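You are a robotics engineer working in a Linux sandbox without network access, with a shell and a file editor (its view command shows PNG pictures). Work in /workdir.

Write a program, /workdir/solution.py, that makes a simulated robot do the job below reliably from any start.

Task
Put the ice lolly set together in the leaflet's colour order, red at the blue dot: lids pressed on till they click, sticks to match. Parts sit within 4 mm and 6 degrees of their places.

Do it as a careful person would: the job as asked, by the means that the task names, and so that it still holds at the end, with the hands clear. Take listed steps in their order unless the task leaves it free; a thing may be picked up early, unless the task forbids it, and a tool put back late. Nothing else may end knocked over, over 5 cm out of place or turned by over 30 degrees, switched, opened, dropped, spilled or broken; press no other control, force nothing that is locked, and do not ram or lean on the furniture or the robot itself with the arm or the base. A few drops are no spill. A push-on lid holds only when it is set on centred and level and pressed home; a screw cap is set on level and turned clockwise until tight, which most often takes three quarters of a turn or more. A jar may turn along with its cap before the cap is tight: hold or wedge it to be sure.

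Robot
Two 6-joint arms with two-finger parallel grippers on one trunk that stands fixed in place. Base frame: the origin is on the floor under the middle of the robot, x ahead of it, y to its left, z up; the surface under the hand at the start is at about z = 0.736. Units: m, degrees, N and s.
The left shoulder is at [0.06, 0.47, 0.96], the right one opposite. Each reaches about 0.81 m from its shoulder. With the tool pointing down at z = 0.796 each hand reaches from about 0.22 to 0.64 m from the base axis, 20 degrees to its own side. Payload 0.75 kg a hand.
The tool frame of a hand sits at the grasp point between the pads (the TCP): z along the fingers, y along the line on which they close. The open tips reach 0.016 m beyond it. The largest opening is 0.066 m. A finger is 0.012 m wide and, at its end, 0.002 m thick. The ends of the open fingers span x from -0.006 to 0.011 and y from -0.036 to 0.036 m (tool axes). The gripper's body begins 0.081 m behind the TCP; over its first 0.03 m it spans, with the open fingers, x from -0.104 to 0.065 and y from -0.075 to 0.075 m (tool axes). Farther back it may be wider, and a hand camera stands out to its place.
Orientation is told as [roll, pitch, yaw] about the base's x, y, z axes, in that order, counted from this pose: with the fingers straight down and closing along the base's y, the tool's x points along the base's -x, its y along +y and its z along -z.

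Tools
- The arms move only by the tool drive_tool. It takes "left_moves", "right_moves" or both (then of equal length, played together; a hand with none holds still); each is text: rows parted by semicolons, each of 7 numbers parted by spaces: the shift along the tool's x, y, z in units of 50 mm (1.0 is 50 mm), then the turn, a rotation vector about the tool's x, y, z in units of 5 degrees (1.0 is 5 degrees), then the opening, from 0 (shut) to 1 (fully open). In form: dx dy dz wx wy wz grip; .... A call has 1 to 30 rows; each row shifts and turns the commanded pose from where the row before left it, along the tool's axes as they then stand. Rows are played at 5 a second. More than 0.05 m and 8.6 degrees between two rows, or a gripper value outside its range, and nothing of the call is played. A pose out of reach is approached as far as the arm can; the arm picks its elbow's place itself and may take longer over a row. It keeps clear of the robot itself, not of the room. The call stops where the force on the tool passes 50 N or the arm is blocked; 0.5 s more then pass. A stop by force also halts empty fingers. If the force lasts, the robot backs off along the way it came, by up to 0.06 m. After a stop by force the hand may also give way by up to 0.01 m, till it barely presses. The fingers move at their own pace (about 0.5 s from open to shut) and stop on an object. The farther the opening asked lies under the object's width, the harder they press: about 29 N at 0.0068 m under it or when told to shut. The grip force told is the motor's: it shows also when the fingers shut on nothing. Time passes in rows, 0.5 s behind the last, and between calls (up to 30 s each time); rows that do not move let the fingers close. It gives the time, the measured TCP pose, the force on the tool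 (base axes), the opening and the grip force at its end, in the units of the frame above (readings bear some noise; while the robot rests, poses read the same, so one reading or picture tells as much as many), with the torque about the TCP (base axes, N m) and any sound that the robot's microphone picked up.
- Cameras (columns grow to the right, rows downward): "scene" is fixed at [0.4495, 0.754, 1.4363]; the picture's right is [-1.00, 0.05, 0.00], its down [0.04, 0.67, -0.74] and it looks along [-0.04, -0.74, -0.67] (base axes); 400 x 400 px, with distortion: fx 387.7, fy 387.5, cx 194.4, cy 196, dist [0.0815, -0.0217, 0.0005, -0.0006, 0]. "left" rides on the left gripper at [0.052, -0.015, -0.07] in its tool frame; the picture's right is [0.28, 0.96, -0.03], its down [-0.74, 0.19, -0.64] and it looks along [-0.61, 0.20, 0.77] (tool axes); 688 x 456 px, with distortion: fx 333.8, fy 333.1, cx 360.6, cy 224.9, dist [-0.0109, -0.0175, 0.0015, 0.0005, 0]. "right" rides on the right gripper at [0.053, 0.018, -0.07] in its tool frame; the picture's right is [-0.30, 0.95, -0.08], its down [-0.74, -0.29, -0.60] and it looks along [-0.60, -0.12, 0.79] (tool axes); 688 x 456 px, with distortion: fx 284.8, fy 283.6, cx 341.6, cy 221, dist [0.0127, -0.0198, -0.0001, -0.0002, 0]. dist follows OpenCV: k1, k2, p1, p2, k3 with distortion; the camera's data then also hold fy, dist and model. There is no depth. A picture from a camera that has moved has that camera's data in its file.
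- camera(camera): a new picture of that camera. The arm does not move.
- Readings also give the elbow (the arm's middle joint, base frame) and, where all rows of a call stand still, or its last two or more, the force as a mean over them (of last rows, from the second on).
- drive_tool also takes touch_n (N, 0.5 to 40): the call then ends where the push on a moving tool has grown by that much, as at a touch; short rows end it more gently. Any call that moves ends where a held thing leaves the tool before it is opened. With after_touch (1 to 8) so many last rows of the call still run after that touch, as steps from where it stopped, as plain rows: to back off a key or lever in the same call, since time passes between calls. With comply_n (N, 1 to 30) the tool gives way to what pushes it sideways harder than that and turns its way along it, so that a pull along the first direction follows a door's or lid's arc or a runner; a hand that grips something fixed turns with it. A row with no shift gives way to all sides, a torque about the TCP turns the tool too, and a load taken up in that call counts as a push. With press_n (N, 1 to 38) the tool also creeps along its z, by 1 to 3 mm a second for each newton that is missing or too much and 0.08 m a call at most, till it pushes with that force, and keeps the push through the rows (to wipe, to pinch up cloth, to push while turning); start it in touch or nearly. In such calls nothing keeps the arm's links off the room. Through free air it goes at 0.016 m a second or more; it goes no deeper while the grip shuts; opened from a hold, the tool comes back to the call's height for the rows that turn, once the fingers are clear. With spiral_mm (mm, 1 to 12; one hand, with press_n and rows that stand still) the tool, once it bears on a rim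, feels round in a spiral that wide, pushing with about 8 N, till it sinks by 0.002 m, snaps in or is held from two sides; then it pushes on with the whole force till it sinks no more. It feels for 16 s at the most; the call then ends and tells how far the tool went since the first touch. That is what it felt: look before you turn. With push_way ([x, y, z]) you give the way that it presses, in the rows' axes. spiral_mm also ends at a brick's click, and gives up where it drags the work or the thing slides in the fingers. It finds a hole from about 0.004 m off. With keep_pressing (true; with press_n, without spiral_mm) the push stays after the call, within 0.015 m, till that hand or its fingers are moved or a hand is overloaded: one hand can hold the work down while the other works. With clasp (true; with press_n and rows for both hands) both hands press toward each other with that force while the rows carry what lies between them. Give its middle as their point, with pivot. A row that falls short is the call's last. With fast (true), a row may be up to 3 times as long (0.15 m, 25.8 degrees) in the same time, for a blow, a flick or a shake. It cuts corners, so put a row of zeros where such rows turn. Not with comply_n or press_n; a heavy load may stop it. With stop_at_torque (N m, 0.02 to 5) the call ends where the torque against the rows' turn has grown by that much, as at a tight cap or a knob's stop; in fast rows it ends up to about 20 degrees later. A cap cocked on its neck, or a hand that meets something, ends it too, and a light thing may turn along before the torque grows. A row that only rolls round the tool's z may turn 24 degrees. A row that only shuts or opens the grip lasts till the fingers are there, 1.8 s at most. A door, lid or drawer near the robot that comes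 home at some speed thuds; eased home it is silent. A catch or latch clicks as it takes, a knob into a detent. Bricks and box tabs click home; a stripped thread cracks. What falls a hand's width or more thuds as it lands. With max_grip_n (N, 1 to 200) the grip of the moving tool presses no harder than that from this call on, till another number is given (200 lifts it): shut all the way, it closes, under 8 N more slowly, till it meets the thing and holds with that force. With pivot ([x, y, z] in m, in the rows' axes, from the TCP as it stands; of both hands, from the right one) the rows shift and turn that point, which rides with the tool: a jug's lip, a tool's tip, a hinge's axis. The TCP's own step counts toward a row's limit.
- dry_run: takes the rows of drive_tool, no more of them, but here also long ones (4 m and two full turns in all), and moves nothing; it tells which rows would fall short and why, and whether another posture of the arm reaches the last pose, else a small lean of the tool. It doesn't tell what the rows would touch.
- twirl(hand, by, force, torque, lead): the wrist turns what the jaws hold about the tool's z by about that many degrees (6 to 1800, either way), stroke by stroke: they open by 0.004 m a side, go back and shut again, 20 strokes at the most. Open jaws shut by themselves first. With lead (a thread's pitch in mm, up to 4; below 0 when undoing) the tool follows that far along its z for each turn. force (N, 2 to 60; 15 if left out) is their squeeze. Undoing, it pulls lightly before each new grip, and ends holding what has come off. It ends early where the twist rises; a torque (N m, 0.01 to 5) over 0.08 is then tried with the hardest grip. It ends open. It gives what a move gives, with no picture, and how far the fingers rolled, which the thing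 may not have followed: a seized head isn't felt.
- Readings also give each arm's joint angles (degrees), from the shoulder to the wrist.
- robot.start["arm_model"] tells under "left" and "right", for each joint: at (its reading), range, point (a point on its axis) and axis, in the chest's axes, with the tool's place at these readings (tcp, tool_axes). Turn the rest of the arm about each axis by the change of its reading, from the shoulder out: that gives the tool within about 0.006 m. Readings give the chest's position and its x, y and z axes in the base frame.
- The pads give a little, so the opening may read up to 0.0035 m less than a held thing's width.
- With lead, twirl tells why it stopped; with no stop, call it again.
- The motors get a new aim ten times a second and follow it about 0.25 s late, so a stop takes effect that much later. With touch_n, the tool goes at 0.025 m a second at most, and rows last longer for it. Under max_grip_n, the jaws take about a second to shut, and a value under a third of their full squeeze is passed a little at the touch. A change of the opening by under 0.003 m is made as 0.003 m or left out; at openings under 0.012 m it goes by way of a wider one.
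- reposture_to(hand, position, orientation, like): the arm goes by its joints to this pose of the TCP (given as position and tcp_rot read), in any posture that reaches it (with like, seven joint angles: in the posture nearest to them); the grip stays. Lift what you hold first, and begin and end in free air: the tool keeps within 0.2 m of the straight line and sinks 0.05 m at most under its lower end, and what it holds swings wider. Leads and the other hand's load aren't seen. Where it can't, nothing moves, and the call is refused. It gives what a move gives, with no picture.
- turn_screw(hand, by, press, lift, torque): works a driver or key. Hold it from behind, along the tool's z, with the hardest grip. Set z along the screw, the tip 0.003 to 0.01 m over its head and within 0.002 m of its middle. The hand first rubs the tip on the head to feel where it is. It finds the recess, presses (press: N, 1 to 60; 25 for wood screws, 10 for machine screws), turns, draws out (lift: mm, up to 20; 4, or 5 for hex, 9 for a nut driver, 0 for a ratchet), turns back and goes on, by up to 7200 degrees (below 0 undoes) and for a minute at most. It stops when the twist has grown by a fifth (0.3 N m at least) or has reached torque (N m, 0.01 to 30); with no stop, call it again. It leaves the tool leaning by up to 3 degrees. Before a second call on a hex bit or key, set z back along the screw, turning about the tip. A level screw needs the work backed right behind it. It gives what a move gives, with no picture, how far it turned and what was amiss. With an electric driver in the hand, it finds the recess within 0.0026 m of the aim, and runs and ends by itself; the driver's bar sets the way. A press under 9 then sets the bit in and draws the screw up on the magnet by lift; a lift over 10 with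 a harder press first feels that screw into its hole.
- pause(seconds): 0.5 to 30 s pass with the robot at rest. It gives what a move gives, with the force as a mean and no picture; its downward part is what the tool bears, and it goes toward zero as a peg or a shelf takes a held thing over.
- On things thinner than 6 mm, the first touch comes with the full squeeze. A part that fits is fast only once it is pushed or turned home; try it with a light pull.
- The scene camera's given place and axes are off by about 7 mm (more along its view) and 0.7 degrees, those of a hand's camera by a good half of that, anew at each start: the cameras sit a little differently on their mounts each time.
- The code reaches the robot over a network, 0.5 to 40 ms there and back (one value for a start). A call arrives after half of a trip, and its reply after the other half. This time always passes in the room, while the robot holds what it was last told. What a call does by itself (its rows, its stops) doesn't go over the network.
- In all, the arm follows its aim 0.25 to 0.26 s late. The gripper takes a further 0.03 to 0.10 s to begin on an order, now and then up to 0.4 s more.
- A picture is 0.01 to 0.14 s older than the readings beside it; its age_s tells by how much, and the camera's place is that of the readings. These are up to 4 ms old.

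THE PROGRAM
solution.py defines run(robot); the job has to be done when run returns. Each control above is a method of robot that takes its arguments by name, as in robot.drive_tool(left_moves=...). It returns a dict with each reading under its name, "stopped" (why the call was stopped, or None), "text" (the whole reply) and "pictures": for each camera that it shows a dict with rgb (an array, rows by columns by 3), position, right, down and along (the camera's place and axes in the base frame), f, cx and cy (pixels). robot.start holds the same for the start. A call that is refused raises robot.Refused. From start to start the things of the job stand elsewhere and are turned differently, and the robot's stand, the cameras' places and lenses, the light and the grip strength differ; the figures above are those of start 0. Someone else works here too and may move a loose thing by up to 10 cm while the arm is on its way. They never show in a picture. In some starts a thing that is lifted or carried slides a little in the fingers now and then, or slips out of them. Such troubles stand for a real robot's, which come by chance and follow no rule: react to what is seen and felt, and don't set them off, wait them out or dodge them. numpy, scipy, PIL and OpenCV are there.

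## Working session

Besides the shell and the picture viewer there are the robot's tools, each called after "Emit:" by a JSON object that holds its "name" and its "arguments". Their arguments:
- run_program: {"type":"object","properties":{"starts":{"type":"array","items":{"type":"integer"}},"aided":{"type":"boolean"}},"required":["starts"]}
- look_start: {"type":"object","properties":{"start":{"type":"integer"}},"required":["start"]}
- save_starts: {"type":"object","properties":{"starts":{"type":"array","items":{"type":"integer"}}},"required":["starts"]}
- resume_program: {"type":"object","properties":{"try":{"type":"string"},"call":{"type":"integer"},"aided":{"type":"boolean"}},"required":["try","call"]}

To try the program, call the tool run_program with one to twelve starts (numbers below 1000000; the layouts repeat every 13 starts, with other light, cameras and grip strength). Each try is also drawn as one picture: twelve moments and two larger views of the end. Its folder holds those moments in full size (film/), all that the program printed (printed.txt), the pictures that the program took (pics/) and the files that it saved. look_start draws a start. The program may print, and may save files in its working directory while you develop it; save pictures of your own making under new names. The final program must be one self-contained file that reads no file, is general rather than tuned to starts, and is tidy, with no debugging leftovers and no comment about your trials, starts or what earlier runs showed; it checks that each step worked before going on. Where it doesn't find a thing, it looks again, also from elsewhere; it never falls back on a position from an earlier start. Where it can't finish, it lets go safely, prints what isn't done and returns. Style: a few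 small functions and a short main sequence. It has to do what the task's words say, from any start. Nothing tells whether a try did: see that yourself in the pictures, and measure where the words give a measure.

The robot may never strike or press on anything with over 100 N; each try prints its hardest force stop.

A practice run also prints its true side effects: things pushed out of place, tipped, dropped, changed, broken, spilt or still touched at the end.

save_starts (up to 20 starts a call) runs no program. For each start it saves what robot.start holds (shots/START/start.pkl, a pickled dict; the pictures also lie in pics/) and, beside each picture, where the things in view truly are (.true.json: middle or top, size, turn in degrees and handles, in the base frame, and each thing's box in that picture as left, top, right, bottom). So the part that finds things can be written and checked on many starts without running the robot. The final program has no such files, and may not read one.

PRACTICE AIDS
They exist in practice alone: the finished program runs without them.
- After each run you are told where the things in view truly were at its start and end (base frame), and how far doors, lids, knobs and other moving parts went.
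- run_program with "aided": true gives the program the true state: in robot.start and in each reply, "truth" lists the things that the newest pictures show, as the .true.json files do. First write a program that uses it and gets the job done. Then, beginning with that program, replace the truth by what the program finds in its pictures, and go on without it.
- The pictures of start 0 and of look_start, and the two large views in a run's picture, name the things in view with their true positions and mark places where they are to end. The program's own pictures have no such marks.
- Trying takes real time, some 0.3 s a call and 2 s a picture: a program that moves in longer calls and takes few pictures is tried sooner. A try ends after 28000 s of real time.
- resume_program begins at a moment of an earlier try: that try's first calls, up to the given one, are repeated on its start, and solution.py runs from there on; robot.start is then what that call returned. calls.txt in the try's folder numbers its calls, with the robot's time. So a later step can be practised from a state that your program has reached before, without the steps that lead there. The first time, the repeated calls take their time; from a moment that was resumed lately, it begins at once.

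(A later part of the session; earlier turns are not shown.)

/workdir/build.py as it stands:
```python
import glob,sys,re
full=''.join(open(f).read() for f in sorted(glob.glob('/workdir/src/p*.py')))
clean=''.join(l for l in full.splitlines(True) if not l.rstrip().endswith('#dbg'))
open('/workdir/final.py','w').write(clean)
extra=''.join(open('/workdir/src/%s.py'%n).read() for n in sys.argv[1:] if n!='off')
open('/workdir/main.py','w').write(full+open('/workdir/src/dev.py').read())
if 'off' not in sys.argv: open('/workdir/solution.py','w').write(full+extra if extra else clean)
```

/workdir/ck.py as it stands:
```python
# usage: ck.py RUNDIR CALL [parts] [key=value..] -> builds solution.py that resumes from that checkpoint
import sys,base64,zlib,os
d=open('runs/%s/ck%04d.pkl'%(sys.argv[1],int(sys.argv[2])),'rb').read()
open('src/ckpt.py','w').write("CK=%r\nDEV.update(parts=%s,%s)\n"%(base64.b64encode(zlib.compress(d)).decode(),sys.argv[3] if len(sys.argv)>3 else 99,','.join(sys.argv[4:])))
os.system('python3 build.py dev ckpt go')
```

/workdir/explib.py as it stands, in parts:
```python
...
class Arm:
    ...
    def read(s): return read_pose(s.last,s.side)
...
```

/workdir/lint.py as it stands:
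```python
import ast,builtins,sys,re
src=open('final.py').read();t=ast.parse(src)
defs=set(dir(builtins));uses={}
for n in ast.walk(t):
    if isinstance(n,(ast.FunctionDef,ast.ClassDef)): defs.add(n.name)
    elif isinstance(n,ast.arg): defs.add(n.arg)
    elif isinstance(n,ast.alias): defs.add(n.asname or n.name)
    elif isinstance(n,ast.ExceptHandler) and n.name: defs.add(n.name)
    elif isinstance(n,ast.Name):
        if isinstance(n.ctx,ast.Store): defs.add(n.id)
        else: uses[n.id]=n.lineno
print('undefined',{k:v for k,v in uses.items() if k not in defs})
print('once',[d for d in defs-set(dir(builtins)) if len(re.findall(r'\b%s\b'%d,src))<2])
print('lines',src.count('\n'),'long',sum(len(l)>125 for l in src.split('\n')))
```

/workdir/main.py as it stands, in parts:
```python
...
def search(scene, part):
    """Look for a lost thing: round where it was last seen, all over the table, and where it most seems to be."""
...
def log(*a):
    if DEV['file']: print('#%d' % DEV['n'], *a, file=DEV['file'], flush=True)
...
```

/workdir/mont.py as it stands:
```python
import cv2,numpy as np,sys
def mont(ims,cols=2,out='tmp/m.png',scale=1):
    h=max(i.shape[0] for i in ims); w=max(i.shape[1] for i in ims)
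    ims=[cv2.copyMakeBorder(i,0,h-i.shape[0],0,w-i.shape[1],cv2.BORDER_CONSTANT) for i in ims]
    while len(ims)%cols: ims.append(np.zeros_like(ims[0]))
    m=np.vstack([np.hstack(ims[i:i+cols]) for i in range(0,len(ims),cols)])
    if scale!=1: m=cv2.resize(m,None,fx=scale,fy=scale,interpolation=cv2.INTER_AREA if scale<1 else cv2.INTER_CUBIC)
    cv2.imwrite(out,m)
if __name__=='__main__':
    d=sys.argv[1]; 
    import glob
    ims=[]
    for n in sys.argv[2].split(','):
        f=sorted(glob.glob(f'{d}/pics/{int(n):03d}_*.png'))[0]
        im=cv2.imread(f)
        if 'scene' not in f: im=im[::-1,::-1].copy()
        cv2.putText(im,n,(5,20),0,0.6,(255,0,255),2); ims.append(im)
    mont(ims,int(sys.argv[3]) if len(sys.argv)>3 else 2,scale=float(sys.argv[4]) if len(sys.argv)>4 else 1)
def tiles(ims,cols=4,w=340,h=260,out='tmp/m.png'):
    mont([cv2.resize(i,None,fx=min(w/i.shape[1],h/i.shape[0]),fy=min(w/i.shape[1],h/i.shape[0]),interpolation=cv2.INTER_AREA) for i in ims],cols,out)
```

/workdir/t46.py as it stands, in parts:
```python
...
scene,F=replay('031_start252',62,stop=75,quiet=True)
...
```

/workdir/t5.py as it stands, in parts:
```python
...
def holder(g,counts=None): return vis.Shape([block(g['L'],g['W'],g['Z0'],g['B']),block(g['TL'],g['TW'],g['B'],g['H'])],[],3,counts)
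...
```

```bash
cd /workdir && grep -E "MOVE|SEARCH|TROUBLE|found|TEXT|DISPUTE|PECK" runs/044_start307/log.txt | cut -c1-120 | head -20; grep "holder:" runs/044_start307/log.txt | head -4 | cut -c1-120; python3 ck.py 043_start304 625 4
```

```text
#737 SEARCH wood holder 0.12
#750  found wood holder on table [595.38  38.97 766.21] [ 0.00 -0.01  1.00] 0.94
#770  PECK 0 -6.4
#776 MOVE blue stick ls+44 0
#826  PECK 0 -0.5
#845  PECK 1 -3.9
#755   pic 754 l holder:- holder:- stick:0.99/1/133 stick:0.99/0/134
#755   pic 755 r holder:0.88/3/250 holder:0.90/1/251 stick:0.98/4/141 stick:0.99/6/141
#761   pic 760 l holder:- holder:- stick:1.00/0/133 stick:1.00/0/133
#761   pic 761 r holder:0.87/1/251 holder:0.89/1/251 stick:0.99/0/139 stick:0.99/1/139
```

Emit:
{"name": "resume_program", "arguments": {"try": "043_start304", "call": 625}}

```text
start 304: the program ran to its end; ended at 1219 s after 158 calls; force stops 0; side effects: none; picture: runs/045_start304/film.png
truly, at the start (base frame, m): lolly stand middle [0.408, -0.062, 0.771], turned 97.0 degrees; lolly mould middle [0.38, 0.119, 0.788], turned -153.0 degrees; red lolly stick middle [0.597, -0.03, 0.807], turned 86.0 degrees; lolly mould middle [0.423, 0.259, 0.788], turned -15.0 degrees; yellow lolly stick middle [0.594, -0.08, 0.807], turned -94.0 degrees; lolly mould middle [0.526, 0.059, 0.788], turned -107.0 degrees; green lolly stick middle [0.603, 0.068, 0.807], turned -94.0 degrees; lolly mould middle [0.529, 0.186, 0.788], turned -25.0 degrees; blue lolly stick middle [0.597, 0.019, 0.807], turned 86.0 degrees; red drip lid middle [0.55, -0.143, 0.754], turned 11.0 degrees; yellow drip lid middle [0.712, -0.251, 0.754], turned 134.0 degrees; green drip lid middle [0.298, -0.212,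 0.754], turned 138.0 degrees; blue drip lid middle [0.423, -0.308, 0.754], turned 49.0 degrees; stick holder middle [0.597, -0.006, 0.765], turned -94.0 degrees
truly, at the end (base frame, m): lolly stand middle [0.402, -0.063, 0.771], turned 97.0 degrees; lolly mould middle [0.414, -0.167, 0.793], turned -83.0 degrees; red lolly stick middle [0.414, -0.167, 0.827], turned 97.0 degrees; lolly mould middle [0.397, -0.029, 0.793], turned -84.0 degrees; yellow lolly stick middle [0.595, -0.079, 0.807], turned -93.0 degrees; lolly mould middle [0.389, 0.039, 0.793], turned -83.0 degrees; green lolly stick middle [0.603, 0.069, 0.807], turned -93.0 degrees; lolly mould middle [0.405, -0.098, 0.793], turned -84.0 degrees; blue lolly stick middle [0.597, 0.02, 0.807], turned 87.0 degrees; red drip lid middle [0.414, -0.167, 0.838], turned 97.0 degrees; yellow drip lid middle [0.405, -0.098, 0.838], turned 96.0 degrees; green drip lid middle [0.397, -0.029, 0.838], turned -83.0 degrees; blue drip lid middle [0.389, 0.039, 0.838], turned 97.0 degrees; stick holder middle [0.597, -0.005, 0.765], turned -93.0 degrees; leaflet middle [0.766, 0.055, 0.878], turned -83.0 degrees
```

```bash
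cd /workdir && grep -E "MOVE|SEARCH|TROUBLE|found|TEXT|DISPUTE|PECK" runs/045_start304/log.txt | cut -c1-120 | head -30
```

```text
#625 SEARCH yellow lid 0.12
#633  found yellow lid on table [ 558.62 -179.94  754.95] [ 0.00 -0.00 -1.00] 0.88
#633 MOVE yellow lid rs-164 0
#654 MOVE yellow lid rs+149 0.3
#680 MOVE yellow lid rs-52 0
#707  PECK 0 -1.9
#710  PECK 0 -4.2
#714   TEXT ['heard: snap']
#721 MOVE red stick re+52 0
#777  PECK 0 -3.5
```

```bash
cd /workdir && python3 ck.py 043_start307 737 && cat >> src/ckpt.py <<'E'
_adv=advance
def advance(scene,part):
    scene.holder.tries=5
    return _adv(scene,part)
E
python3 build.py dev ckpt go && tail -12 solution.py | cut -c1-100
```

```text
    global Scene, assign, take_stock
    tap = Tap(robot); DEV['file'] = DEV['file'] or open('log.txt', 'w')
    if 'CK' in globals():
        scene = thaw(zlib.decompress(base64.b64decode(CK)), tap); keep = Scene
        def Scene(robot):
            global Scene
            Scene = keep; return scene
        assign = take_stock = lambda *a: None
    try: _run(tap)
    except KeyboardInterrupt: pass
    except BaseException: log(traceback.format_exc()); print('CRASH', traceback.format_exc()[-200:])
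    finally: pickle.dump(dict(start=tap.start, log=tap.log), open('log.pkl', 'wb'))
```

Emit:
{"name": "resume_program", "arguments": {"try": "043_start307", "call": 737}}

```text
start 307: the program ran to its end; ended at 1219 s after 72 calls; force stops 0; side effects: none; picture: runs/046_start307/film.png
truly, at the start (base frame, m): lolly stand middle [0.36, 0.057, 0.769], turned -47.0 degrees; lolly mould middle [0.557, 0.271, 0.787], turned 53.0 degrees; red lolly stick middle [0.596, 0.062, 0.807], turned -94.0 degrees; lolly mould middle [0.348, 0.337, 0.787], turned -33.0 degrees; yellow lolly stick middle [0.589, -0.041, 0.807], turned -94.0 degrees; lolly mould middle [0.504, 0.349, 0.787], turned -12.0 degrees; green lolly stick middle [0.6, 0.113, 0.807], turned -94.0 degrees; lolly mould middle [0.528, 0.201, 0.787], turned -133.0 degrees; blue lolly stick middle [0.593, 0.01, 0.807], turned -94.0 degrees; red drip lid middle [0.436, -0.223, 0.753], turned 149.0 degrees; yellow drip lid middle [0.653, -0.128, 0.753], turned -75.0 degrees; green drip lid middle [0.567, -0.194, 0.753], turned 35.0 degrees; blue drip lid middle [0.361, -0.276, 0.753], turned -26.0 degrees; stick holder middle [0.596, 0.036, 0.763], turned -94.0 degrees
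truly, at the end (base frame, m): lolly stand middle [0.359, 0.055, 0.769], turned -47.0 degrees; lolly mould middle [0.335, 0.081, 0.793], turned -47.0 degrees; red lolly stick middle [0.285, 0.135, 0.828], turned 133.0 degrees; lolly mould middle [0.384, 0.029, 0.793], turned -47.0 degrees; yellow lolly stick middle [0.334, 0.082, 0.828], turned -46.0 degrees; lolly mould middle [0.432, -0.024, 0.793], turned -47.0 degrees; green lolly stick middle [0.384, 0.029, 0.828], turned 133.0 degrees; lolly mould middle [0.285, 0.135, 0.793], turned 133.0 degrees; blue lolly stick middle [0.432, -0.025, 0.828], turned 133.0 degrees; red drip lid middle [0.285, 0.135, 0.839], turned 132.0 degrees; yellow drip lid middle [0.335, 0.081, 0.839], turned -47.0 degrees; green drip lid middle [0.384, 0.029, 0.839], turned 133.0 degrees; blue drip lid middle [0.432, -0.024, 0.839], turned 133.0 degrees
blue stick: there is no way to bring the blue stick to its place
The lolly set is put together.
```

```bash
cd /workdir && d=$(ls -d runs/04*_start307 | tail -1); echo $d; grep -E "MOVE|SEARCH|TROUBLE|found|TEXT|DISPUTE|PECK" $d/log.txt | cut -c1-120 | head -24
```

```text
runs/046_start307
#737 TROUBLE there is no way to bring the blue stick to its place
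#751 MOVE blue stick re+20 0
#784  PECK 0 -2.5
#787  PECK 0 -6.8
```

```bash
cd /workdir && python3 build.py && python3 lint.py && awk 'length>120' solution.py | wc -l; grep -n "open(\|#dbg\|pickle\|imwrite\|truth\|log(" solution.py | head; cp solution.py tmp/final_047.py; md5sum solution.py
```

```text
undefined {}
once ['__str__', 'run']
lines 1728 long 0
0
b0dbd9b21ca75c6bd2bb48e29d4ae898  solution.py
```

Emit:
{"name": "run_program", "arguments": {"starts": [308,309,310,311,312,313,314,315,316,317,319,320]}}

```text
start 308: the program ran to its end; ended at 1005 s after 774 calls; force stops 0; side effects: none; picture: runs/047_start308/film.png
truly, at the start (base frame, m): lolly stand middle [0.44, 0.054, 0.769], turned 92.0 degrees; lolly mould middle [0.372, 0.316, 0.787], turned -179.0 degrees; red lolly stick middle [0.569, 0.046, 0.807], turned -100.0 degrees; lolly mould middle [0.336, 0.173, 0.787], turned -57.0 degrees; yellow lolly stick middle [0.551, -0.054, 0.807], turned -100.0 degrees; lolly mould middle [0.505, 0.263, 0.787], turned 132.0 degrees; green lolly stick middle [0.581, 0.096, 0.807], turned -100.0 degrees; lolly mould middle [0.527, 0.16, 0.787], turned -24.0 degrees; blue lolly stick middle [0.563, -0.005, 0.807], turned -100.0 degrees; red drip lid middle [0.372, -0.176, 0.752], turned 164.0 degrees; yellow drip lid middle [0.57, -0.146, 0.752], turned 88.0 degrees; green drip lid middle [0.568, -0.348, 0.752], turned 159.0 degrees; blue drip lid middle [0.467, -0.14, 0.752], turned 164.0 degrees; stick holder middle [0.566, 0.021, 0.763], turned -100.0 degrees
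truly, at the end (base frame, m): lolly stand middle [0.438, 0.053, 0.769], turned 92.0 degrees; lolly mould middle [0.436, 0.089, 0.792], turned 92.0 degrees; red lolly stick middle [0.442, -0.055, 0.828], turned -89.0 degrees; lolly mould middle [0.439, 0.017, 0.792], turned -88.0 degrees; yellow lolly stick middle [0.439, 0.017, 0.828], turned -88.0 degrees; lolly mould middle [0.434, 0.161, 0.792], turned 92.0 degrees; green lolly stick middle [0.436, 0.09, 0.828], turned -88.0 degrees; lolly mould middle [0.442, -0.054, 0.792], turned -88.0 degrees; blue lolly stick middle [0.434, 0.162, 0.828], turned -89.0 degrees; red drip lid middle [0.442, -0.054, 0.839], turned -89.0 degrees; yellow drip lid middle [0.439, 0.017, 0.839], turned 93.0 degrees; green drip lid middle [0.436, 0.089, 0.839], turned -89.0 degrees; blue drip lid middle [0.434, 0.161, 0.839], turned 92.0 degrees
red lid: the red lid is not where it was
The lolly set is put together.

start 309: the program ran to its end; ended at 1092 s after 842 calls; force stops 0; side effects: none; picture: runs/047_start309/film.png
truly, at the start (base frame, m): lolly stand middle [0.393, -0.071, 0.768], turned -82.0 degrees; lolly mould middle [0.377, 0.194, 0.785], turned -65.0 degrees; red lolly stick middle [0.596, 0.039, 0.805], turned -93.0 degrees; lolly mould middle [0.42, 0.403, 0.785], turned 101.0 degrees; yellow lolly stick middle [0.59, -0.062, 0.805], turned -93.0 degrees; lolly mould middle [0.498, 0.167, 0.785], turned 27.0 degrees; green lolly stick middle [0.596, -0.012, 0.805], turned -93.0 degrees; lolly mould middle [0.502, 0.278, 0.785], turned 127.0 degrees; blue lolly stick middle [0.586, 0.087, 0.805], turned -91.0 degrees; red drip lid middle [0.352, -0.345, 0.751], turned -13.0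 degrees; yellow drip lid middle [0.593, -0.157, 0.751], turned -30.0 degrees; green drip lid middle [0.674, -0.287, 0.751], turned 53.0 degrees; blue drip lid middle [0.542, -0.297, 0.751], turned -163.0 degrees; stick holder middle [0.596, 0.014, 0.762], turned -93.0 degrees
truly, at the end (base frame, m): lolly stand middle [0.388, -0.074, 0.768], turned -82.0 degrees; red lolly stick middle [0.373, 0.031, 0.825], turned -83.0 degrees; lolly mould middle [0.402, -0.179, 0.79], turned 98.0 degrees; yellow lolly stick middle [0.382, -0.038, 0.825], turned -80.0 degrees; lolly mould middle [0.393, -0.108, 0.79], turned -82.0 degrees; green lolly stick middle [0.393, -0.108, 0.825], turned -81.0 degrees; blue lolly stick middle [0.402, -0.179, 0.825], turned -82.0 degrees; red drip lid middle [0.373, 0.031, 0.836], turned -83.0 degrees; yellow drip lid middle [0.382, -0.038, 0.836], turned -81.0 degrees; green drip lid middle [0.393, -0.108, 0.836], turned 99.0 degrees; blue drip lid middle [0.402, -0.179, 0.836], turned 99.0 degrees
blue lid: the right arm was stopped
blue lid: it has left the fingers
The lolly set is put together.

start 310: the program ran to its end; ended at 1547 s after 1266 calls; force stops 0; side effects: none; picture: runs/047_start310/film.png
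truly, at the start (base frame, m): lolly stand middle [0.345, 0.155, 0.776], turned -30.0 degrees; lolly mould middle [0.362, 0.354, 0.795], turned 22.0 degrees; red lolly stick middle [0.575, 0.133, 0.816], turned -85.0 degrees; lolly mould middle [0.575, 0.265, 0.795], turned 86.0 degrees; yellow lolly stick middle [0.585, 0.026, 0.816], turned -85.0 degrees; lolly mould middle [0.66, 0.167, 0.795], turned -180.0 degrees; green lolly stick middle [0.574, 0.187, 0.816], turned -85.0 degrees; lolly mould middle [0.643, 0.23, 0.795], turned -75.0 degrees; blue lolly stick middle [0.583, 0.08, 0.816], turned -85.0 degrees; red drip lid middle [0.358, -0.04, 0.758], turned 159.0 degrees; yellow drip lid middle [0.561, -0.052, 0.758], turned -20.0 degrees; green drip lid middle [0.587, -0.183, 0.758], turned 25.0 degrees; blue drip lid middle [0.49, -0.247, 0.758], turned 90.0 degrees; stick holder middle [0.579, 0.107, 0.769], turned -85.0 degrees
truly, at the end (base frame, m): lolly stand middle [0.336, 0.16, 0.776], turned -30.0 degrees; lolly mould middle [0.303, 0.179, 0.8], turned -30.0 degrees; red lolly stick middle [0.237, 0.219, 0.837], turned -29.0 degrees; lolly mould middle [0.237, 0.218, 0.8], turned -30.0 degrees; yellow lolly stick middle [0.303, 0.179, 0.837], turned -30.0 degrees; lolly mould middle [0.434, 0.103, 0.8], turned 150.0 degrees; green lolly stick middle [0.367, 0.142, 0.837], turned -29.0 degrees; lolly mould middle [0.367, 0.142, 0.8], turned 150.0 degrees; blue lolly stick middle [0.434, 0.104, 0.837], turned 150.0 degrees; red drip lid middle [0.237, 0.218, 0.849], turned -30.0 degrees; yellow drip lid middle [0.303, 0.179, 0.849], turned -29.0 degrees; green drip lid middle [0.367, 0.142, 0.849], turned 150.0 degrees; blue drip lid middle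 [0.434, 0.103, 0.849], turned 150.0 degrees
white mould: the left arm was stopped
white mould: it has left the fingers
The lolly set is put together.

start 311: the program ran to its end; ended at 951 s after 787 calls; force stops 0; side effects: none; picture: runs/047_start311/film.png
truly, at the start (base frame, m): lolly stand middle [0.371, 0.028, 0.762], turned -13.0 degrees; lolly mould middle [0.612, 0.436, 0.779], turned 60.0 degrees; red lolly stick middle [0.573, 0.093, 0.798], turned 91.0 degrees; lolly mould middle [0.439, 0.215, 0.779], turned 13.0 degrees; yellow lolly stick middle [0.573, 0.044, 0.798], turned -89.0 degrees; lolly mould middle [0.491, 0.188, 0.779], turned -99.0 degrees; green lolly stick middle [0.571, 0.193, 0.798], turned -89.0 degrees; lolly mould middle [0.507, 0.332, 0.779], turned -150.0 degrees; blue lolly stick middle [0.569, 0.143, 0.798], turned 91.0 degrees; red drip lid middle [0.535, -0.14, 0.745], turned 174.0 degrees; yellow drip lid middle [0.555, -0.074, 0.745], turned 169.0 degrees; green drip lid middle [0.5, -0.236, 0.745], turned 67.0 degrees; blue drip lid middle [0.394, -0.202, 0.745], turned -171.0 degrees; stick holder middle [0.571, 0.118, 0.756], turned -89.0 degrees
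truly, at the end (base frame, m): lolly stand middle [0.359, 0.022, 0.762], turned -14.0 degrees; lolly mould middle [0.257, 0.047, 0.784], turned -14.0 degrees; red lolly stick middle [0.257, 0.047, 0.818], turned -14.0 degrees; lolly mould middle [0.392, 0.014, 0.784], turned -14.0 degrees; yellow lolly stick middle [0.324, 0.03, 0.818], turned 165.0 degrees; lolly mould middle [0.324, 0.03, 0.784], turned -14.0 degrees; green lolly stick middle [0.392, 0.014, 0.818], turned 167.0 degrees; lolly mould middle [0.46, -0.003, 0.784], turned 166.0 degrees; blue lolly stick middle [0.46, -0.003, 0.818], turned 167.0 degrees; red drip lid middle [0.257, 0.047, 0.829], turned 167.0 degrees; yellow drip lid middle [0.324, 0.03, 0.829], turned 165.0 degrees; green drip lid middle [0.392, 0.014, 0.829], turned -13.0 degrees; blue drip lid middle [0.46, -0.003, 0.829], turned 167.0 degrees
yellow lid: the yellow lid is not to be seen in the fingers
The lolly set is put together.

start 312: the program ran to its end; ended at 1100 s after 782 calls; force stops 0; side effects: none; picture: runs/047_start312/film.png
truly, at the start (base frame, m): lolly stand middle [0.361, 0.069, 0.763], turned -76.0 degrees; lolly mould middle [0.496, 0.402, 0.782], turned -5.0 degrees; red lolly stick middle [0.548, 0.163, 0.802], turned -91.0 degrees; lolly mould middle [0.576, 0.262, 0.782], turned 148.0 degrees; yellow lolly stick middle [0.546, 0.057, 0.802], turned -91.0 degrees; lolly mould middle [0.395, 0.359, 0.782], turned -9.0 degrees; green lolly stick middle [0.545, 0.004, 0.802], turned -91.0 degrees; lolly mould middle [0.481, 0.313, 0.782], turned 172.0 degrees; blue lolly stick middle [0.547, 0.11, 0.802], turned -91.0 degrees; red drip lid middle [0.505, -0.21, 0.745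], turned 46.0 degrees; yellow drip lid middle [0.301, -0.084, 0.745], turned -168.0 degrees; green drip lid middle [0.376, -0.219, 0.745], turned -9.0 degrees; blue drip lid middle [0.556, -0.083, 0.745], turned 3.0 degrees; stick holder middle [0.545, 0.083, 0.757], turned -91.0 degrees
truly, at the end (base frame, m): lolly stand middle [0.355, 0.068, 0.763], turned -76.0 degrees; lolly mould middle [0.347, 0.104, 0.787], turned -77.0 degrees; red lolly stick middle [0.329, 0.176, 0.824], turned -75.0 degrees; lolly mould middle [0.381, -0.041, 0.787], turned 103.0 degrees; yellow lolly stick middle [0.347, 0.104, 0.824], turned -78.0 degrees; lolly mould middle [0.364, 0.032, 0.787], turned -77.0 degrees; green lolly stick middle [0.364, 0.032, 0.824], turned -77.0 degrees; lolly mould middle [0.329, 0.176, 0.787], turned 104.0 degrees; blue lolly stick middle [0.38, -0.042, 0.824], turned -77.0 degrees; red drip lid middle [0.329, 0.176, 0.835], turned 105.0 degrees; yellow drip lid middle [0.347, 0.104, 0.835], turned 102.0 degrees; green drip lid middle [0.364, 0.032, 0.835], turned 103.0 degrees; blue drip lid middle [0.381, -0.041, 0.835], turned 103.0 degrees
The lolly set is put together.

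start 313: the program ran to its end; ended at 999 s after 836 calls; force stops 0; side effects: none; picture: runs/047_start313/film.png
truly, at the start (base frame, m): lolly stand middle [0.393, -0.069, 0.758], turned -38.0 degrees; lolly mould middle [0.477, 0.062, 0.775], turned 50.0 degrees; red lolly stick middle [0.579, -0.124, 0.794], turned -79.0 degrees; lolly mould middle [0.414, 0.159, 0.775], turned 104.0 degrees; yellow lolly stick middle [0.602, -0.22, 0.794], turned -79.0 degrees; lolly mould middle [0.584, 0.28, 0.775], turned 173.0 degrees; green lolly stick middle [0.575, -0.174, 0.794], turned -69.0 degrees; lolly mould middle [0.464, 0.301, 0.775], turned -9.0 degrees; blue lolly stick middle [0.573, -0.076, 0.794], turned -79.0 degrees; red drip lid middle [0.504, -0.349, 0.742], turned -2.0 degrees; yellow drip lid middle [0.401, -0.292, 0.742], turned -161.0 degrees; green drip lid middle [0.38, -0.39, 0.742], turned -43.0 degrees; blue drip lid middle [0.594, -0.303, 0.742], turned -177.0 degrees; stick holder middle [0.586, -0.148, 0.752], turned -79.0 degrees
truly, at the end (base frame, m): lolly stand middle [0.385, -0.071, 0.758], turned -39.0 degrees; lolly mould middle [0.465, -0.135, 0.78], turned -39.0 degrees; red lolly stick middle [0.307, -0.006, 0.814], turned -41.0 degrees; lolly mould middle [0.307, -0.006, 0.78], turned 141.0 degrees; yellow lolly stick middle [0.359, -0.05, 0.814], turned -41.0 degrees; lolly mould middle [0.412, -0.092, 0.78], turned 141.0 degrees; green lolly stick middle [0.412, -0.092, 0.814], turned -39.0 degrees; lolly mould middle [0.359, -0.049, 0.78], turned -39.0 degrees; blue lolly stick middle [0.465, -0.135, 0.814], turned -39.0 degrees; red drip lid middle [0.307, -0.006, 0.824], turned 140.0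 degrees; yellow drip lid middle [0.359, -0.049, 0.824], turned -40.0 degrees; green drip lid middle [0.412, -0.092, 0.824], turned -39.0 degrees; blue drip lid middle [0.465, -0.135, 0.824], turned 141.0 degrees
The lolly set is put together.

start 314: the program ran to its end; ended at 960 s after 769 calls; force stops 0; side effects: none; picture: runs/047_start314/film.png
truly, at the start (base frame, m): lolly stand middle [0.398, 0.048, 0.766], turned -154.0 degrees; lolly mould middle [0.489, 0.434, 0.785], turned -65.0 degrees; red lolly stick middle [0.627, 0.098, 0.805], turned -97.0 degrees; lolly mould middle [0.341, 0.274, 0.785], turned 66.0 degrees; yellow lolly stick middle [0.624, 0.045, 0.805], turned 83.0 degrees; lolly mould middle [0.411, 0.382, 0.785], turned 94.0 degrees; green lolly stick middle [0.637, 0.151, 0.805], turned -97.0 degrees; lolly mould middle [0.477, 0.335, 0.785], turned 93.0 degrees; blue lolly stick middle [0.615, -0.008, 0.805], turned 83.0 degrees; red drip lid middle [0.667, -0.314, 0.748], turned -26.0 degrees; yellow drip lid middle [0.584, -0.173, 0.748], turned 113.0 degrees; green drip lid middle [0.374, -0.233, 0.748], turned -152.0 degrees; blue drip lid middle [0.476, -0.276, 0.748], turned -100.0 degrees; stick holder middle [0.626, 0.071, 0.759], turned -97.0 degrees
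truly, at the end (base frame, m): lolly stand middle [0.391, 0.048, 0.766], turned -155.0 degrees; lolly mould middle [0.424, 0.063, 0.79], turned 25.0 degrees; red lolly stick middle [0.492, 0.095, 0.827], turned -155.0 degrees; lolly mould middle [0.492, 0.095, 0.79], turned 25.0 degrees; yellow lolly stick middle [0.424, 0.063, 0.827], turned 26.0 degrees; lolly mould middle [0.357, 0.032, 0.79], turned 25.0 degrees; green lolly stick middle [0.357, 0.032, 0.827], turned -154.0 degrees; lolly mould middle [0.289, 0.0, 0.79], turned 25.0 degrees; blue lolly stick middle [0.289, 0.0, 0.827], turned 25.0 degrees; red drip lid middle [0.492, 0.095, 0.838], turned 26.0 degrees; yellow drip lid middle [0.424, 0.063, 0.838], turned 26.0 degrees; green drip lid middle [0.357, 0.032, 0.838], turned -154.0 degrees; blue drip lid middle [0.289, 0.0, 0.838], turned -156.0 degrees
The lolly set is put together.

start 315: the program ran to its end; ended at 849 s after 637 calls; force stops 0; side effects: none; picture: runs/047_start315/film.png
truly, at the start (base frame, m): lolly stand middle [0.339, -0.087, 0.771], turned 86.0 degrees; lolly mould middle [0.5, 0.235, 0.787], turned 114.0 degrees; red lolly stick middle [0.576, 0.025, 0.806], turned -105.0 degrees; lolly mould middle [0.457, 0.305, 0.787], turned -40.0 degrees; yellow lolly stick middle [0.553, -0.069, 0.806], turned -105.0 degrees; lolly mould middle [0.661, 0.168, 0.787], turned -165.0 degrees; green lolly stick middle [0.591, 0.07, 0.806], turned -105.0 degrees; lolly mould middle [0.688, 0.291, 0.787], turned 35.0 degrees; blue lolly stick middle [0.566, -0.023, 0.806], turned -105.0 degrees; red drip lid middle [0.605, -0.257, 0.755], turned 154.0 degrees; yellow drip lid middle [0.429, -0.375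, 0.755], turned -103.0 degrees; green drip lid middle [0.527, -0.295, 0.755], turned -168.0 degrees; blue drip lid middle [0.477, -0.202, 0.755], turned -110.0 degrees; stick holder middle [0.571, 0.001, 0.765], turned -105.0 degrees
truly, at the end (base frame, m): lolly stand middle [0.334, -0.092, 0.771], turned 85.0 degrees; lolly mould middle [0.342, 0.009, 0.792], turned 85.0 degrees; red lolly stick middle [0.325, -0.191, 0.826], turned -95.0 degrees; lolly mould middle [0.337, -0.057, 0.792], turned -95.0 degrees; yellow lolly stick middle [0.331, -0.125, 0.826], turned -95.0 degrees; lolly mould middle [0.331, -0.124, 0.792], turned 85.0 degrees; green lolly stick middle [0.336, -0.057, 0.826], turned -95.0 degrees; lolly mould middle [0.325, -0.192, 0.792], turned -95.0 degrees; blue lolly stick middle [0.342, 0.009, 0.826], turned -97.0 degrees; red drip lid middle [0.325, -0.192, 0.836], turned -95.0 degrees; yellow drip lid middle [0.331, -0.124, 0.836], turned -94.0 degrees; green drip lid middle [0.337, -0.057, 0.836], turned -95.0 degrees; blue drip lid middle [0.342, 0.009, 0.836], turned -96.0 degrees
The lolly set is put together.

start 316: the program ran to its end; ended at 942 s after 795 calls; force stops 0; side effects: none; picture: runs/047_start316/film.png
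truly, at the start (base frame, m): lolly stand middle [0.377, 0.064, 0.756], turned -89.0 degrees; lolly mould middle [0.662, 0.074, 0.773], turned -87.0 degrees; red lolly stick middle [0.542, 0.073, 0.793], turned 77.0 degrees; lolly mould middle [0.492, 0.346, 0.773], turned 164.0 degrees; yellow lolly stick middle [0.55, 0.019, 0.793], turned -99.0 degrees; lolly mould middle [0.628, 0.296, 0.773], turned -168.0 degrees; green lolly stick middle [0.575, 0.166, 0.793], turned -99.0 degrees; lolly mould middle [0.538, 0.26, 0.773], turned -157.0 degrees; blue lolly stick middle [0.564, 0.117, 0.793], turned 81.0 degrees; red drip lid middle [0.451, -0.197, 0.739], turned -111.0 degrees; yellow drip lid middle [0.568, -0.176, 0.739], turned 98.0 degrees; green drip lid middle [0.581, -0.296, 0.739], turned 41.0 degrees; blue drip lid middle [0.51, -0.092, 0.739], turned 111.0 degrees; stick holder middle [0.561, 0.093, 0.75], turned -99.0 degrees
truly, at the end (base frame, m): lolly stand middle [0.375, 0.065, 0.756], turned -89.0 degrees; lolly mould middle [0.372, 0.17, 0.778], turned -88.0 degrees; red lolly stick middle [0.372, 0.17, 0.813], turned 95.0 degrees; lolly mould middle [0.376, 0.031, 0.778], turned 92.0 degrees; yellow lolly stick middle [0.375, 0.099, 0.813], turned -88.0 degrees; lolly mould middle [0.377, -0.039, 0.778], turned 91.0 degrees; green lolly stick middle [0.375, 0.031, 0.813], turned -86.0 degrees; lolly mould middle [0.375, 0.099, 0.778], turned 91.0 degrees; blue lolly stick middle [0.377, -0.038, 0.813], turned 91.0 degrees; red drip lid middle [0.372, 0.17, 0.823], turned -87.0 degrees; yellow drip lid middle [0.375, 0.099, 0.823], turned 91.0 degrees; green drip lid middle [0.376, 0.031, 0.823], turned 93.0 degrees; blue drip lid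 middle [0.377, -0.039, 0.823], turned 90.0 degrees
The lolly set is put together.

start 317: the program ran to its end; ended at 1153 s after 803 calls; force stops 0; side effects: none; picture: runs/047_start317/film.png
truly, at the start (base frame, m): lolly stand middle [0.408, -0.062, 0.771], turned 97.0 degrees; lolly mould middle [0.38, 0.119, 0.788], turned -153.0 degrees; red lolly stick middle [0.597, -0.03, 0.807], turned 86.0 degrees; lolly mould middle [0.423, 0.259, 0.788], turned -15.0 degrees; yellow lolly stick middle [0.594, -0.079, 0.807], turned -94.0 degrees; lolly mould middle [0.526, 0.059, 0.788], turned -107.0 degrees; green lolly stick middle [0.603, 0.068, 0.807], turned -94.0 degrees; lolly mould middle [0.529, 0.186, 0.788], turned -25.0 degrees; blue lolly stick middle [0.597, 0.019, 0.807], turned 86.0 degrees; red drip lid middle [0.55, -0.143, 0.754], turned 11.0 degrees; yellow drip lid middle [0.712, -0.251, 0.754], turned 134.0 degrees; green drip lid middle [0.298, -0.212, 0.754], turned 138.0 degrees; blue drip lid middle [0.423, -0.307, 0.754], turned 49.0 degrees; stick holder middle [0.597, -0.005, 0.765], turned -94.0 degrees; leaflet middle [0.766, 0.056, 0.878], turned -83.0 degrees
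truly, at the end (base frame, m): lolly stand middle [0.403, -0.064, 0.771], turned 97.0 degrees; lolly mould middle [0.417, -0.167, 0.793], turned -83.0 degrees; red lolly stick middle [0.417, -0.166, 0.827], turned 96.0 degrees; lolly mould middle [0.399, -0.03, 0.793], turned -83.0 degrees; yellow lolly stick middle [0.409, -0.098, 0.827], turned -83.0 degrees; lolly mould middle [0.39, 0.039, 0.793], turned -83.0 degrees; green lolly stick middle [0.399, -0.03, 0.827], turned -83.0 degrees; lolly mould middle [0.408, -0.098, 0.793], turned -83.0 degrees; blue lolly stick middle [0.39, 0.04, 0.827], turned 98.0 degrees; red drip lid middle [0.417, -0.167, 0.838], turned 97.0 degrees; yellow drip lid middle [0.408, -0.098, 0.838], turned 97.0 degrees; green drip lid middle [0.399, -0.03, 0.838], turned 97.0 degrees; blue drip lid middle [0.39, 0.039, 0.838], turned 98.0 degrees
white mould: the white mould is not to be seen in the fingers
The lolly set is put together.

start 319: the program ran to its end; ended at 4553 s after 1673 calls; force stops 0; side effects: none; picture: runs/047_start319/film.png
truly, at the start (base frame, m): lolly stand middle [0.422, 0.107, 0.76], turned -39.0 degrees; lolly mould middle [0.39, 0.314, 0.777], turned 13.0 degrees; red lolly stick middle [0.612, 0.064, 0.795], turned 100.0 degrees; lolly mould middle [0.4, 0.44, 0.777], turned -168.0 degrees; yellow lolly stick middle [0.592, 0.158, 0.795], turned 100.0 degrees; lolly mould middle [0.521, 0.294, 0.777], turned -61.0 degrees; green lolly stick middle [0.583, 0.205, 0.795], turned -78.0 degrees; lolly mould middle [0.558, 0.518, 0.777], turned -139.0 degrees; blue lolly stick middle [0.603, 0.111, 0.795], turned -80.0 degrees; red drip lid middle [0.481, -0.234, 0.744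], turned -80.0 degrees; yellow drip lid middle [0.539, -0.103, 0.744], turned -6.0 degrees; green drip lid middle [0.399, -0.066, 0.744], turned -113.0 degrees; blue drip lid middle [0.588, -0.226, 0.744], turned 59.0 degrees; stick holder middle [0.597, 0.135, 0.754], turned -80.0 degrees
truly, at the end (base frame, m): lolly stand middle [0.421, 0.103, 0.76], turned -40.0 degrees; lolly mould middle [0.395, 0.125, 0.781], turned -40.0 degrees; red lolly stick middle [0.344, 0.167, 0.815], turned 141.0 degrees; lolly mould middle [0.446, 0.082, 0.781], turned 141.0 degrees; yellow lolly stick middle [0.594, 0.162, 0.795], turned 101.0 degrees; lolly mould middle [0.343, 0.167, 0.781], turned -40.0 degrees; green lolly stick middle [0.446, 0.082, 0.815], turned -40.0 degrees; lolly mould middle [0.499, 0.039, 0.781], turned 140.0 degrees; blue lolly stick middle [0.499, 0.039, 0.815], turned -39.0 degrees; red drip lid middle [0.343, 0.167, 0.825], turned -40.0 degrees; yellow drip lid middle [0.395, 0.125, 0.825], turned -40.0 degrees; green drip lid middle [0.446, 0.082, 0.825], turned -39.0 degrees; blue drip lid middle [0.499, 0.039, 0.825], turned 141.0 degrees
white mould: the white mould is not where it was
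white mould: the yellow lid was not found
white mould: the white mould was not found
white mould: the yellow lid was not found
white mould: the yellow lid was not found
white mould: the yellow lid was not found
white mould: the yellow lid was not found
white mould: the yellow lid was not found
white mould: the yellow lid was not found
white mould: the yellow lid was not found
white mould: the yellow lid was not found
white mould: the yellow lid was not found
Not done: white mould, yellow lid, yellow stick

start 320: the program ran to its end; ended at 940 s after 707 calls; force stops 0; side effects: none; picture: runs/047_start320/film.png
truly, at the start (base frame, m): lolly stand middle [0.36, 0.057, 0.769], turned -47.0 degrees; lolly mould middle [0.557, 0.271, 0.787], turned 53.0 degrees; red lolly stick middle [0.596, 0.062, 0.807], turned -94.0 degrees; lolly mould middle [0.348, 0.337, 0.787], turned -33.0 degrees; yellow lolly stick middle [0.589, -0.041, 0.807], turned -94.0 degrees; lolly mould middle [0.504, 0.349, 0.787], turned -12.0 degrees; green lolly stick middle [0.6, 0.113, 0.807], turned -94.0 degrees; lolly mould middle [0.528, 0.201, 0.787], turned -133.0 degrees; blue lolly stick middle [0.593, 0.01, 0.807], turned -94.0 degrees; red drip lid middle [0.436, -0.223, 0.753], turned 149.0 degrees; yellow drip lid middle [0.653, -0.128, 0.753], turned -75.0 degrees; green drip lid middle [0.567, -0.194, 0.753], turned 35.0 degrees; blue drip lid middle [0.361, -0.276, 0.753], turned -26.0 degrees; stick holder middle [0.596, 0.036, 0.763], turned -94.0 degrees; leaflet middle [0.815, 0.145, 0.886], turned -84.0 degrees
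truly, at the end (base frame, m): lolly stand middle [0.349, 0.057, 0.769], turned -46.0 degrees; lolly mould middle [0.274, 0.135, 0.793], turned -46.0 degrees; red lolly stick middle [0.274, 0.136, 0.828], turned 133.0 degrees; lolly mould middle [0.325, 0.083, 0.793], turned -47.0 degrees; yellow lolly stick middle [0.325, 0.083, 0.828], turned -47.0 degrees; lolly mould middle [0.423, -0.021, 0.793], turned -46.0 degrees; green lolly stick middle [0.375, 0.03, 0.828], turned 133.0 degrees; lolly mould middle [0.374, 0.03, 0.793], turned 134.0 degrees; blue lolly stick middle [0.423, -0.021, 0.828], turned -47.0 degrees; red drip lid middle [0.274, 0.135, 0.839], turned 133.0 degrees; yellow drip lid middle [0.325, 0.083, 0.839], turned -47.0 degrees; green drip lid middle [0.374, 0.03, 0.839], turned 134.0 degrees; blue drip lid middle [0.423, -0.021, 0.839], turned 134.0 degrees
The lolly set is put together.
```

```bash
cd /workdir; cat > cp.py <<'E'
# usage: cp.py RUN a b -> compact call list with picture numbers
import os,sys
r='runs/'+sys.argv[1];a,b=int(sys.argv[2]),int(sys.argv[3])
fs=sorted([f for f in os.listdir(r+'/pics') if f.endswith('png') and not f.startswith('000')],key=lambda f:int(f.split('_')[0]))
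it=iter(fs);out=[];d=0
for l in open(r+'/calls.txt'):
    c=l.split()
    if not c[0].isdigit():continue
    if c[-1]=='camera':
        f=next(it)
        if a<=int(c[0])<=b: out.append(('d%d '%d if d else '')+f.split('_')[0]+f.split('_')[1][0]+('(#%s,%.0fs)'%(c[0],float(c[1])) if len(out)%10==0 else ''))
        d=0
    else:d+=1
print(' '.join(out))
E
python3 cp.py 047_start319 240 520
```

```text
d3 275r(#243,373s) d5 281r d5 287r d4 293r 294l d2 297r 298l d5 304r 305l d1 307r 308l(#275,406s) d3 312r 313l d12 327r 328l d2 331r d3 336r d7 344r d3 349r 350l d2 353r(#317,457s) 354l d4 359r 360l d1 362r 363l d1 365r 366l d3 370r 371l d5 377r(#341,470s) 378l d3 382r 383l d1 385r 386l d1 388r 389l d4 394r 395l d6 403r(#366,483s) 404l d1 406r 407l d14 422r 423l d2 427r d2 430r d7 438r d2 441r 442l(#404,522s) d2 445r 446l d4 451r 452l d2 455r 456l d1 458r 459l d11 472r 473l(#434,544s) d3 477l d8 487l d2 490l d1 492l d2 496l d1 498l d1 500l d1 502l d3 507l d3 511r(#469,664s) d2 514r d1 516r d2 520l d1 522l d1 524l d2 527l d3 532l d3 536l d1 538l d2 541r(#497,780s) d2 545r d1 547r d1 549r d2 552r d2 555r d1 557r d3 562l d1 564l d1 566l
```

View /workdir/runs/047_start319/film.png

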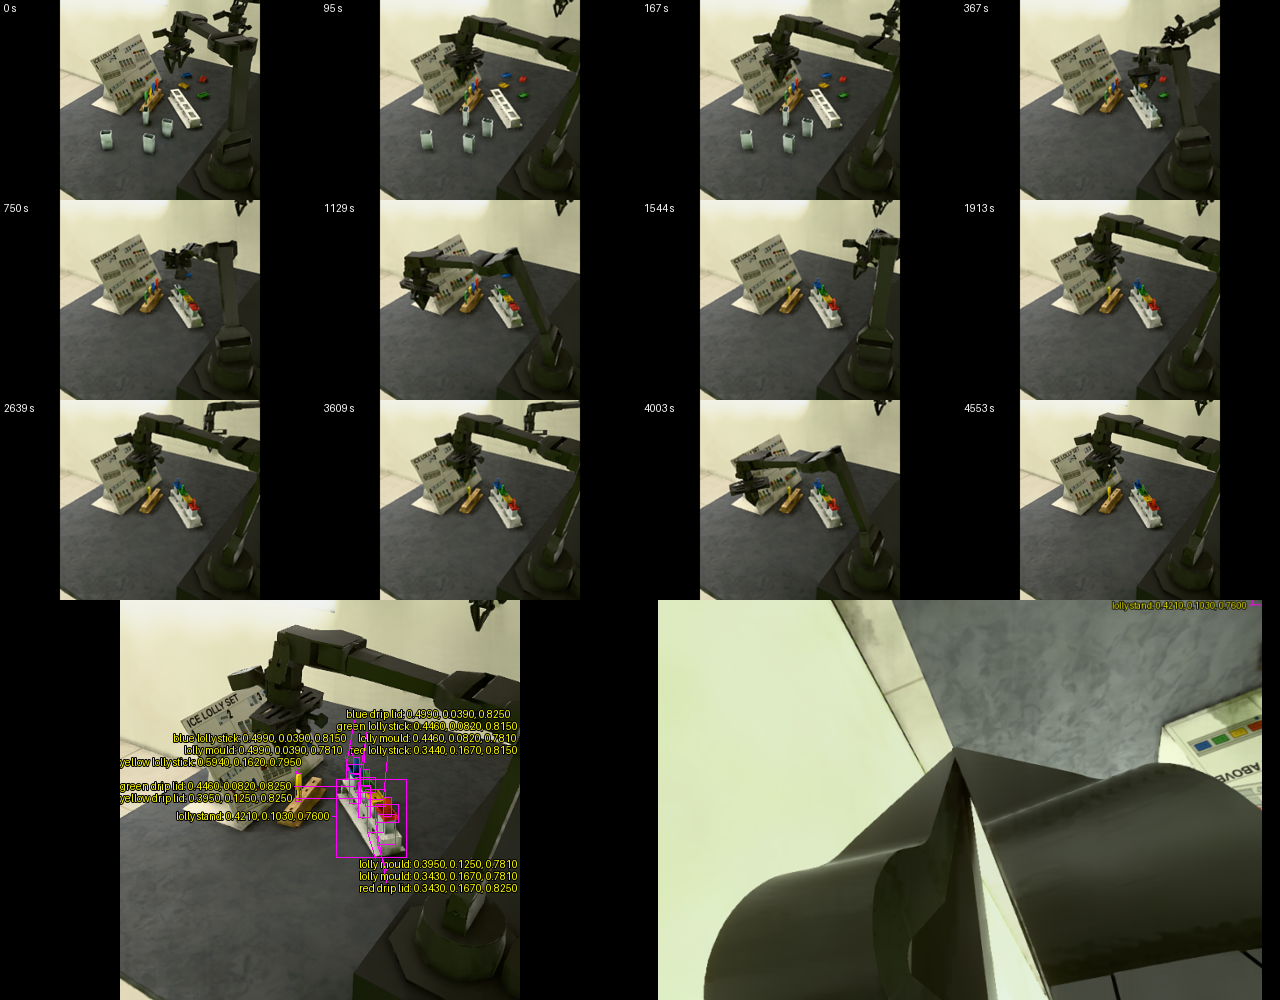

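```bash
cd /workdir && python3 mont.py runs/047_start319 458,459,472,473,477,490 3 0.66
```

```text
(no output)
```

View /workdir/tmp/m.png

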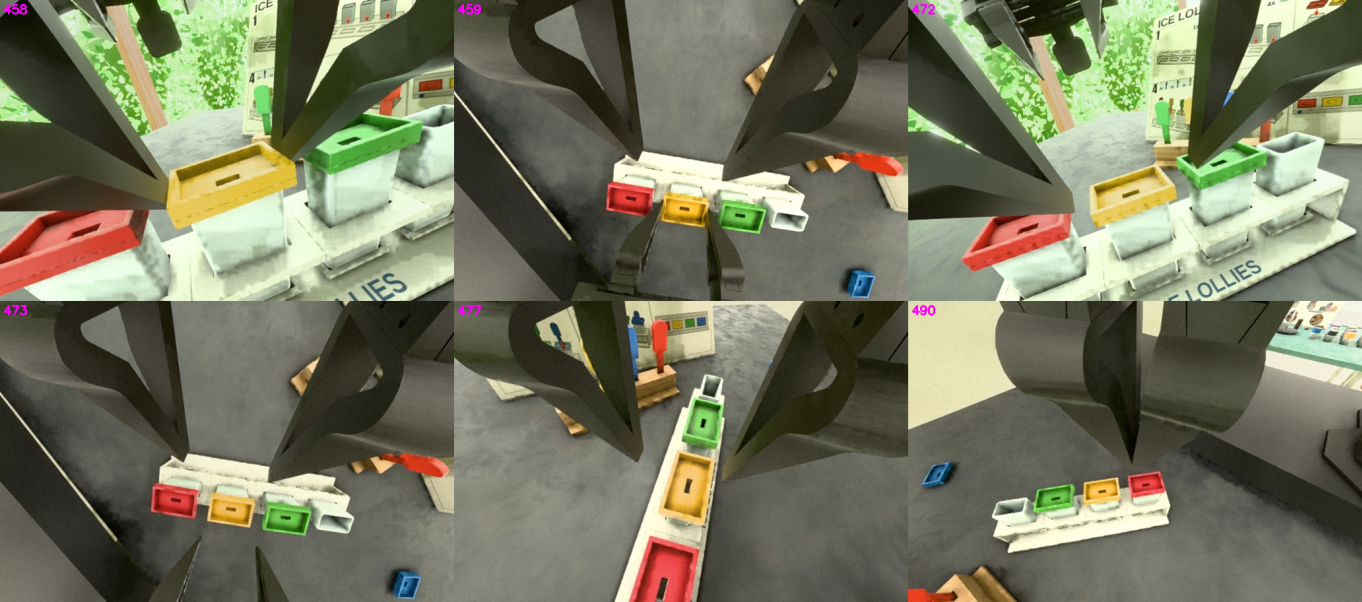

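```bash
cd /workdir && echo "DEV.update(parts=8)" > src/ckpt.py && python3 build.py dev ckpt go
```

```text
(no output)
```

Emit:
{"name": "run_program", "arguments": {"starts": [319]}}

```text
start 319: the program ran to its end; ended at 599 s after 431 calls; force stops 0; side effects: none; picture: runs/048_start319/film.png
truly, at the start (base frame, m): lolly stand middle [0.422, 0.107, 0.76], turned -39.0 degrees; lolly mould middle [0.39, 0.314, 0.777], turned 13.0 degrees; red lolly stick middle [0.612, 0.064, 0.795], turned 100.0 degrees; lolly mould middle [0.4, 0.44, 0.777], turned -168.0 degrees; yellow lolly stick middle [0.592, 0.158, 0.795], turned 100.0 degrees; lolly mould middle [0.521, 0.294, 0.777], turned -61.0 degrees; green lolly stick middle [0.583, 0.205, 0.795], turned -78.0 degrees; lolly mould middle [0.558, 0.518, 0.777], turned -139.0 degrees; blue lolly stick middle [0.603, 0.111, 0.795], turned -80.0 degrees; red drip lid middle [0.481, -0.234, 0.744], turned -80.0 degrees; yellow drip lid middle [0.539, -0.103, 0.744], turned -6.0 degrees; green drip lid middle [0.399, -0.066, 0.744], turned -113.0 degrees; blue drip lid middle [0.588, -0.226, 0.744], turned 59.0 degrees; stick holder middle [0.597, 0.135, 0.754], turned -80.0 degrees
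truly, at the end (base frame, m): lolly stand middle [0.417, 0.11, 0.76], turned -39.0 degrees; lolly mould middle [0.391, 0.132, 0.781], turned -39.0 degrees; red lolly stick middle [0.612, 0.064, 0.795], turned 100.0 degrees; lolly mould middle [0.443, 0.09, 0.781], turned 141.0 degrees; yellow lolly stick middle [0.592, 0.158, 0.795], turned 100.0 degrees; lolly mould middle [0.339, 0.174, 0.781], turned -39.0 degrees; green lolly stick middle [0.583, 0.205, 0.795], turned -78.0 degrees; lolly mould middle [0.496, 0.047, 0.781], turned 141.0 degrees; blue lolly stick middle [0.603, 0.111, 0.795], turned -80.0 degrees; red drip lid middle [0.339, 0.174, 0.825], turned -40.0 degrees; yellow drip lid middle [0.348, -0.001, 0.744], turned -70.0 degrees; green drip lid middle [0.443, 0.09, 0.825], turned -39.0 degrees; blue drip lid middle [0.588, -0.226, 0.744], turned 59.0 degrees; stick holder middle [0.597, 0.135, 0.754], turned -80.0 degrees; leaflet middle [0.771, 0.111, 0.868], turned -86.0 degrees
green lid: the green lid is not where it was
yellow lid: the yellow lid is not where it was
```

```bash
cd /workdir && d=$(ls -d runs/04*_start319 | tail -1); grep -E "MOVE|TROUBLE|False" $d/log.txt | cut -c1-120 | tail -8; grep -B4 "JUDGE.*False" $d/log.txt | cut -c1-170 | tail -8; python3 - <<'E'
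import glob,re
n=0;k=0;big=[]
for r in glob.glob('runs/0[234]*_start*/log.txt'):
    L=open(r).read().split('\n')
    for i,l in enumerate(L):
        if 'JUDGE white mould' in l and 'lid' in L[i+1] and 'JUDGE' in L[i+1]:
            v=[float(x) for x in re.search(r'\[(.*)\]',l)[1].split()];n+=1
            fit=any(re.search(r'mould:0\.[5-9]',x) for x in L[i-2:i]);k+=fit
            t=(v[3]**2+v[4]**2)**.5
            if t>2.8 or 'False' in l: big.append((r[5:17],l.split()[0],round(t,1),v[2],fit,l.split()[-1]))
print(n,k,big)
E
```

```text
#189 MOVE white mould ls-4 0
#225 MOVE white mould ls-4 0
#268 MOVE red lid re+44 0
#318 MOVE green lid re+28 0
#321 TROUBLE the green lid is not where it was
#350 MOVE green lid ls+4 0
#401 MOVE yellow lid re+32 0.3
#425 TROUBLE the yellow lid is not where it was
711 0 [('022_start201', '#440', 3.1, 0.18, False, 'True'), ('022_start201', '#673', 4.2, 0.49, False, 'False'), ('038_start258', '#396', 3.5, -0.26, False, 'True'), ('043_start300', '#440', 3.7, -0.2, False, 'True'), ('045_start304', '#721', 3.2, -0.14, False, 'True'), ('038_start269', '#362', 3.3, 0.0, False, 'True'), ('023_start222', '#330', 2.9, -0.58, False, 'True'), ('031_start256', '#397', 3.0, -0.03, False, 'True'), ('031_start249', '#551', 4.4, 1.6, False, 'False'), ('031_start248', '#337', 3.0, -0.06, False, 'True'), ('023_start236', '#408', 3.0, -0.15, False, 'True'), ('022_start189', '#325', 2.8, -0.29, False, 'True'), ('043_start305', '#328', 3.3, -0.08, False, 'True'), ('022_start198', '#424', 3.2, -0.1, False, 'True'), ('021_start169', '#467', 3.6, 0.43, False, 'True')]
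```

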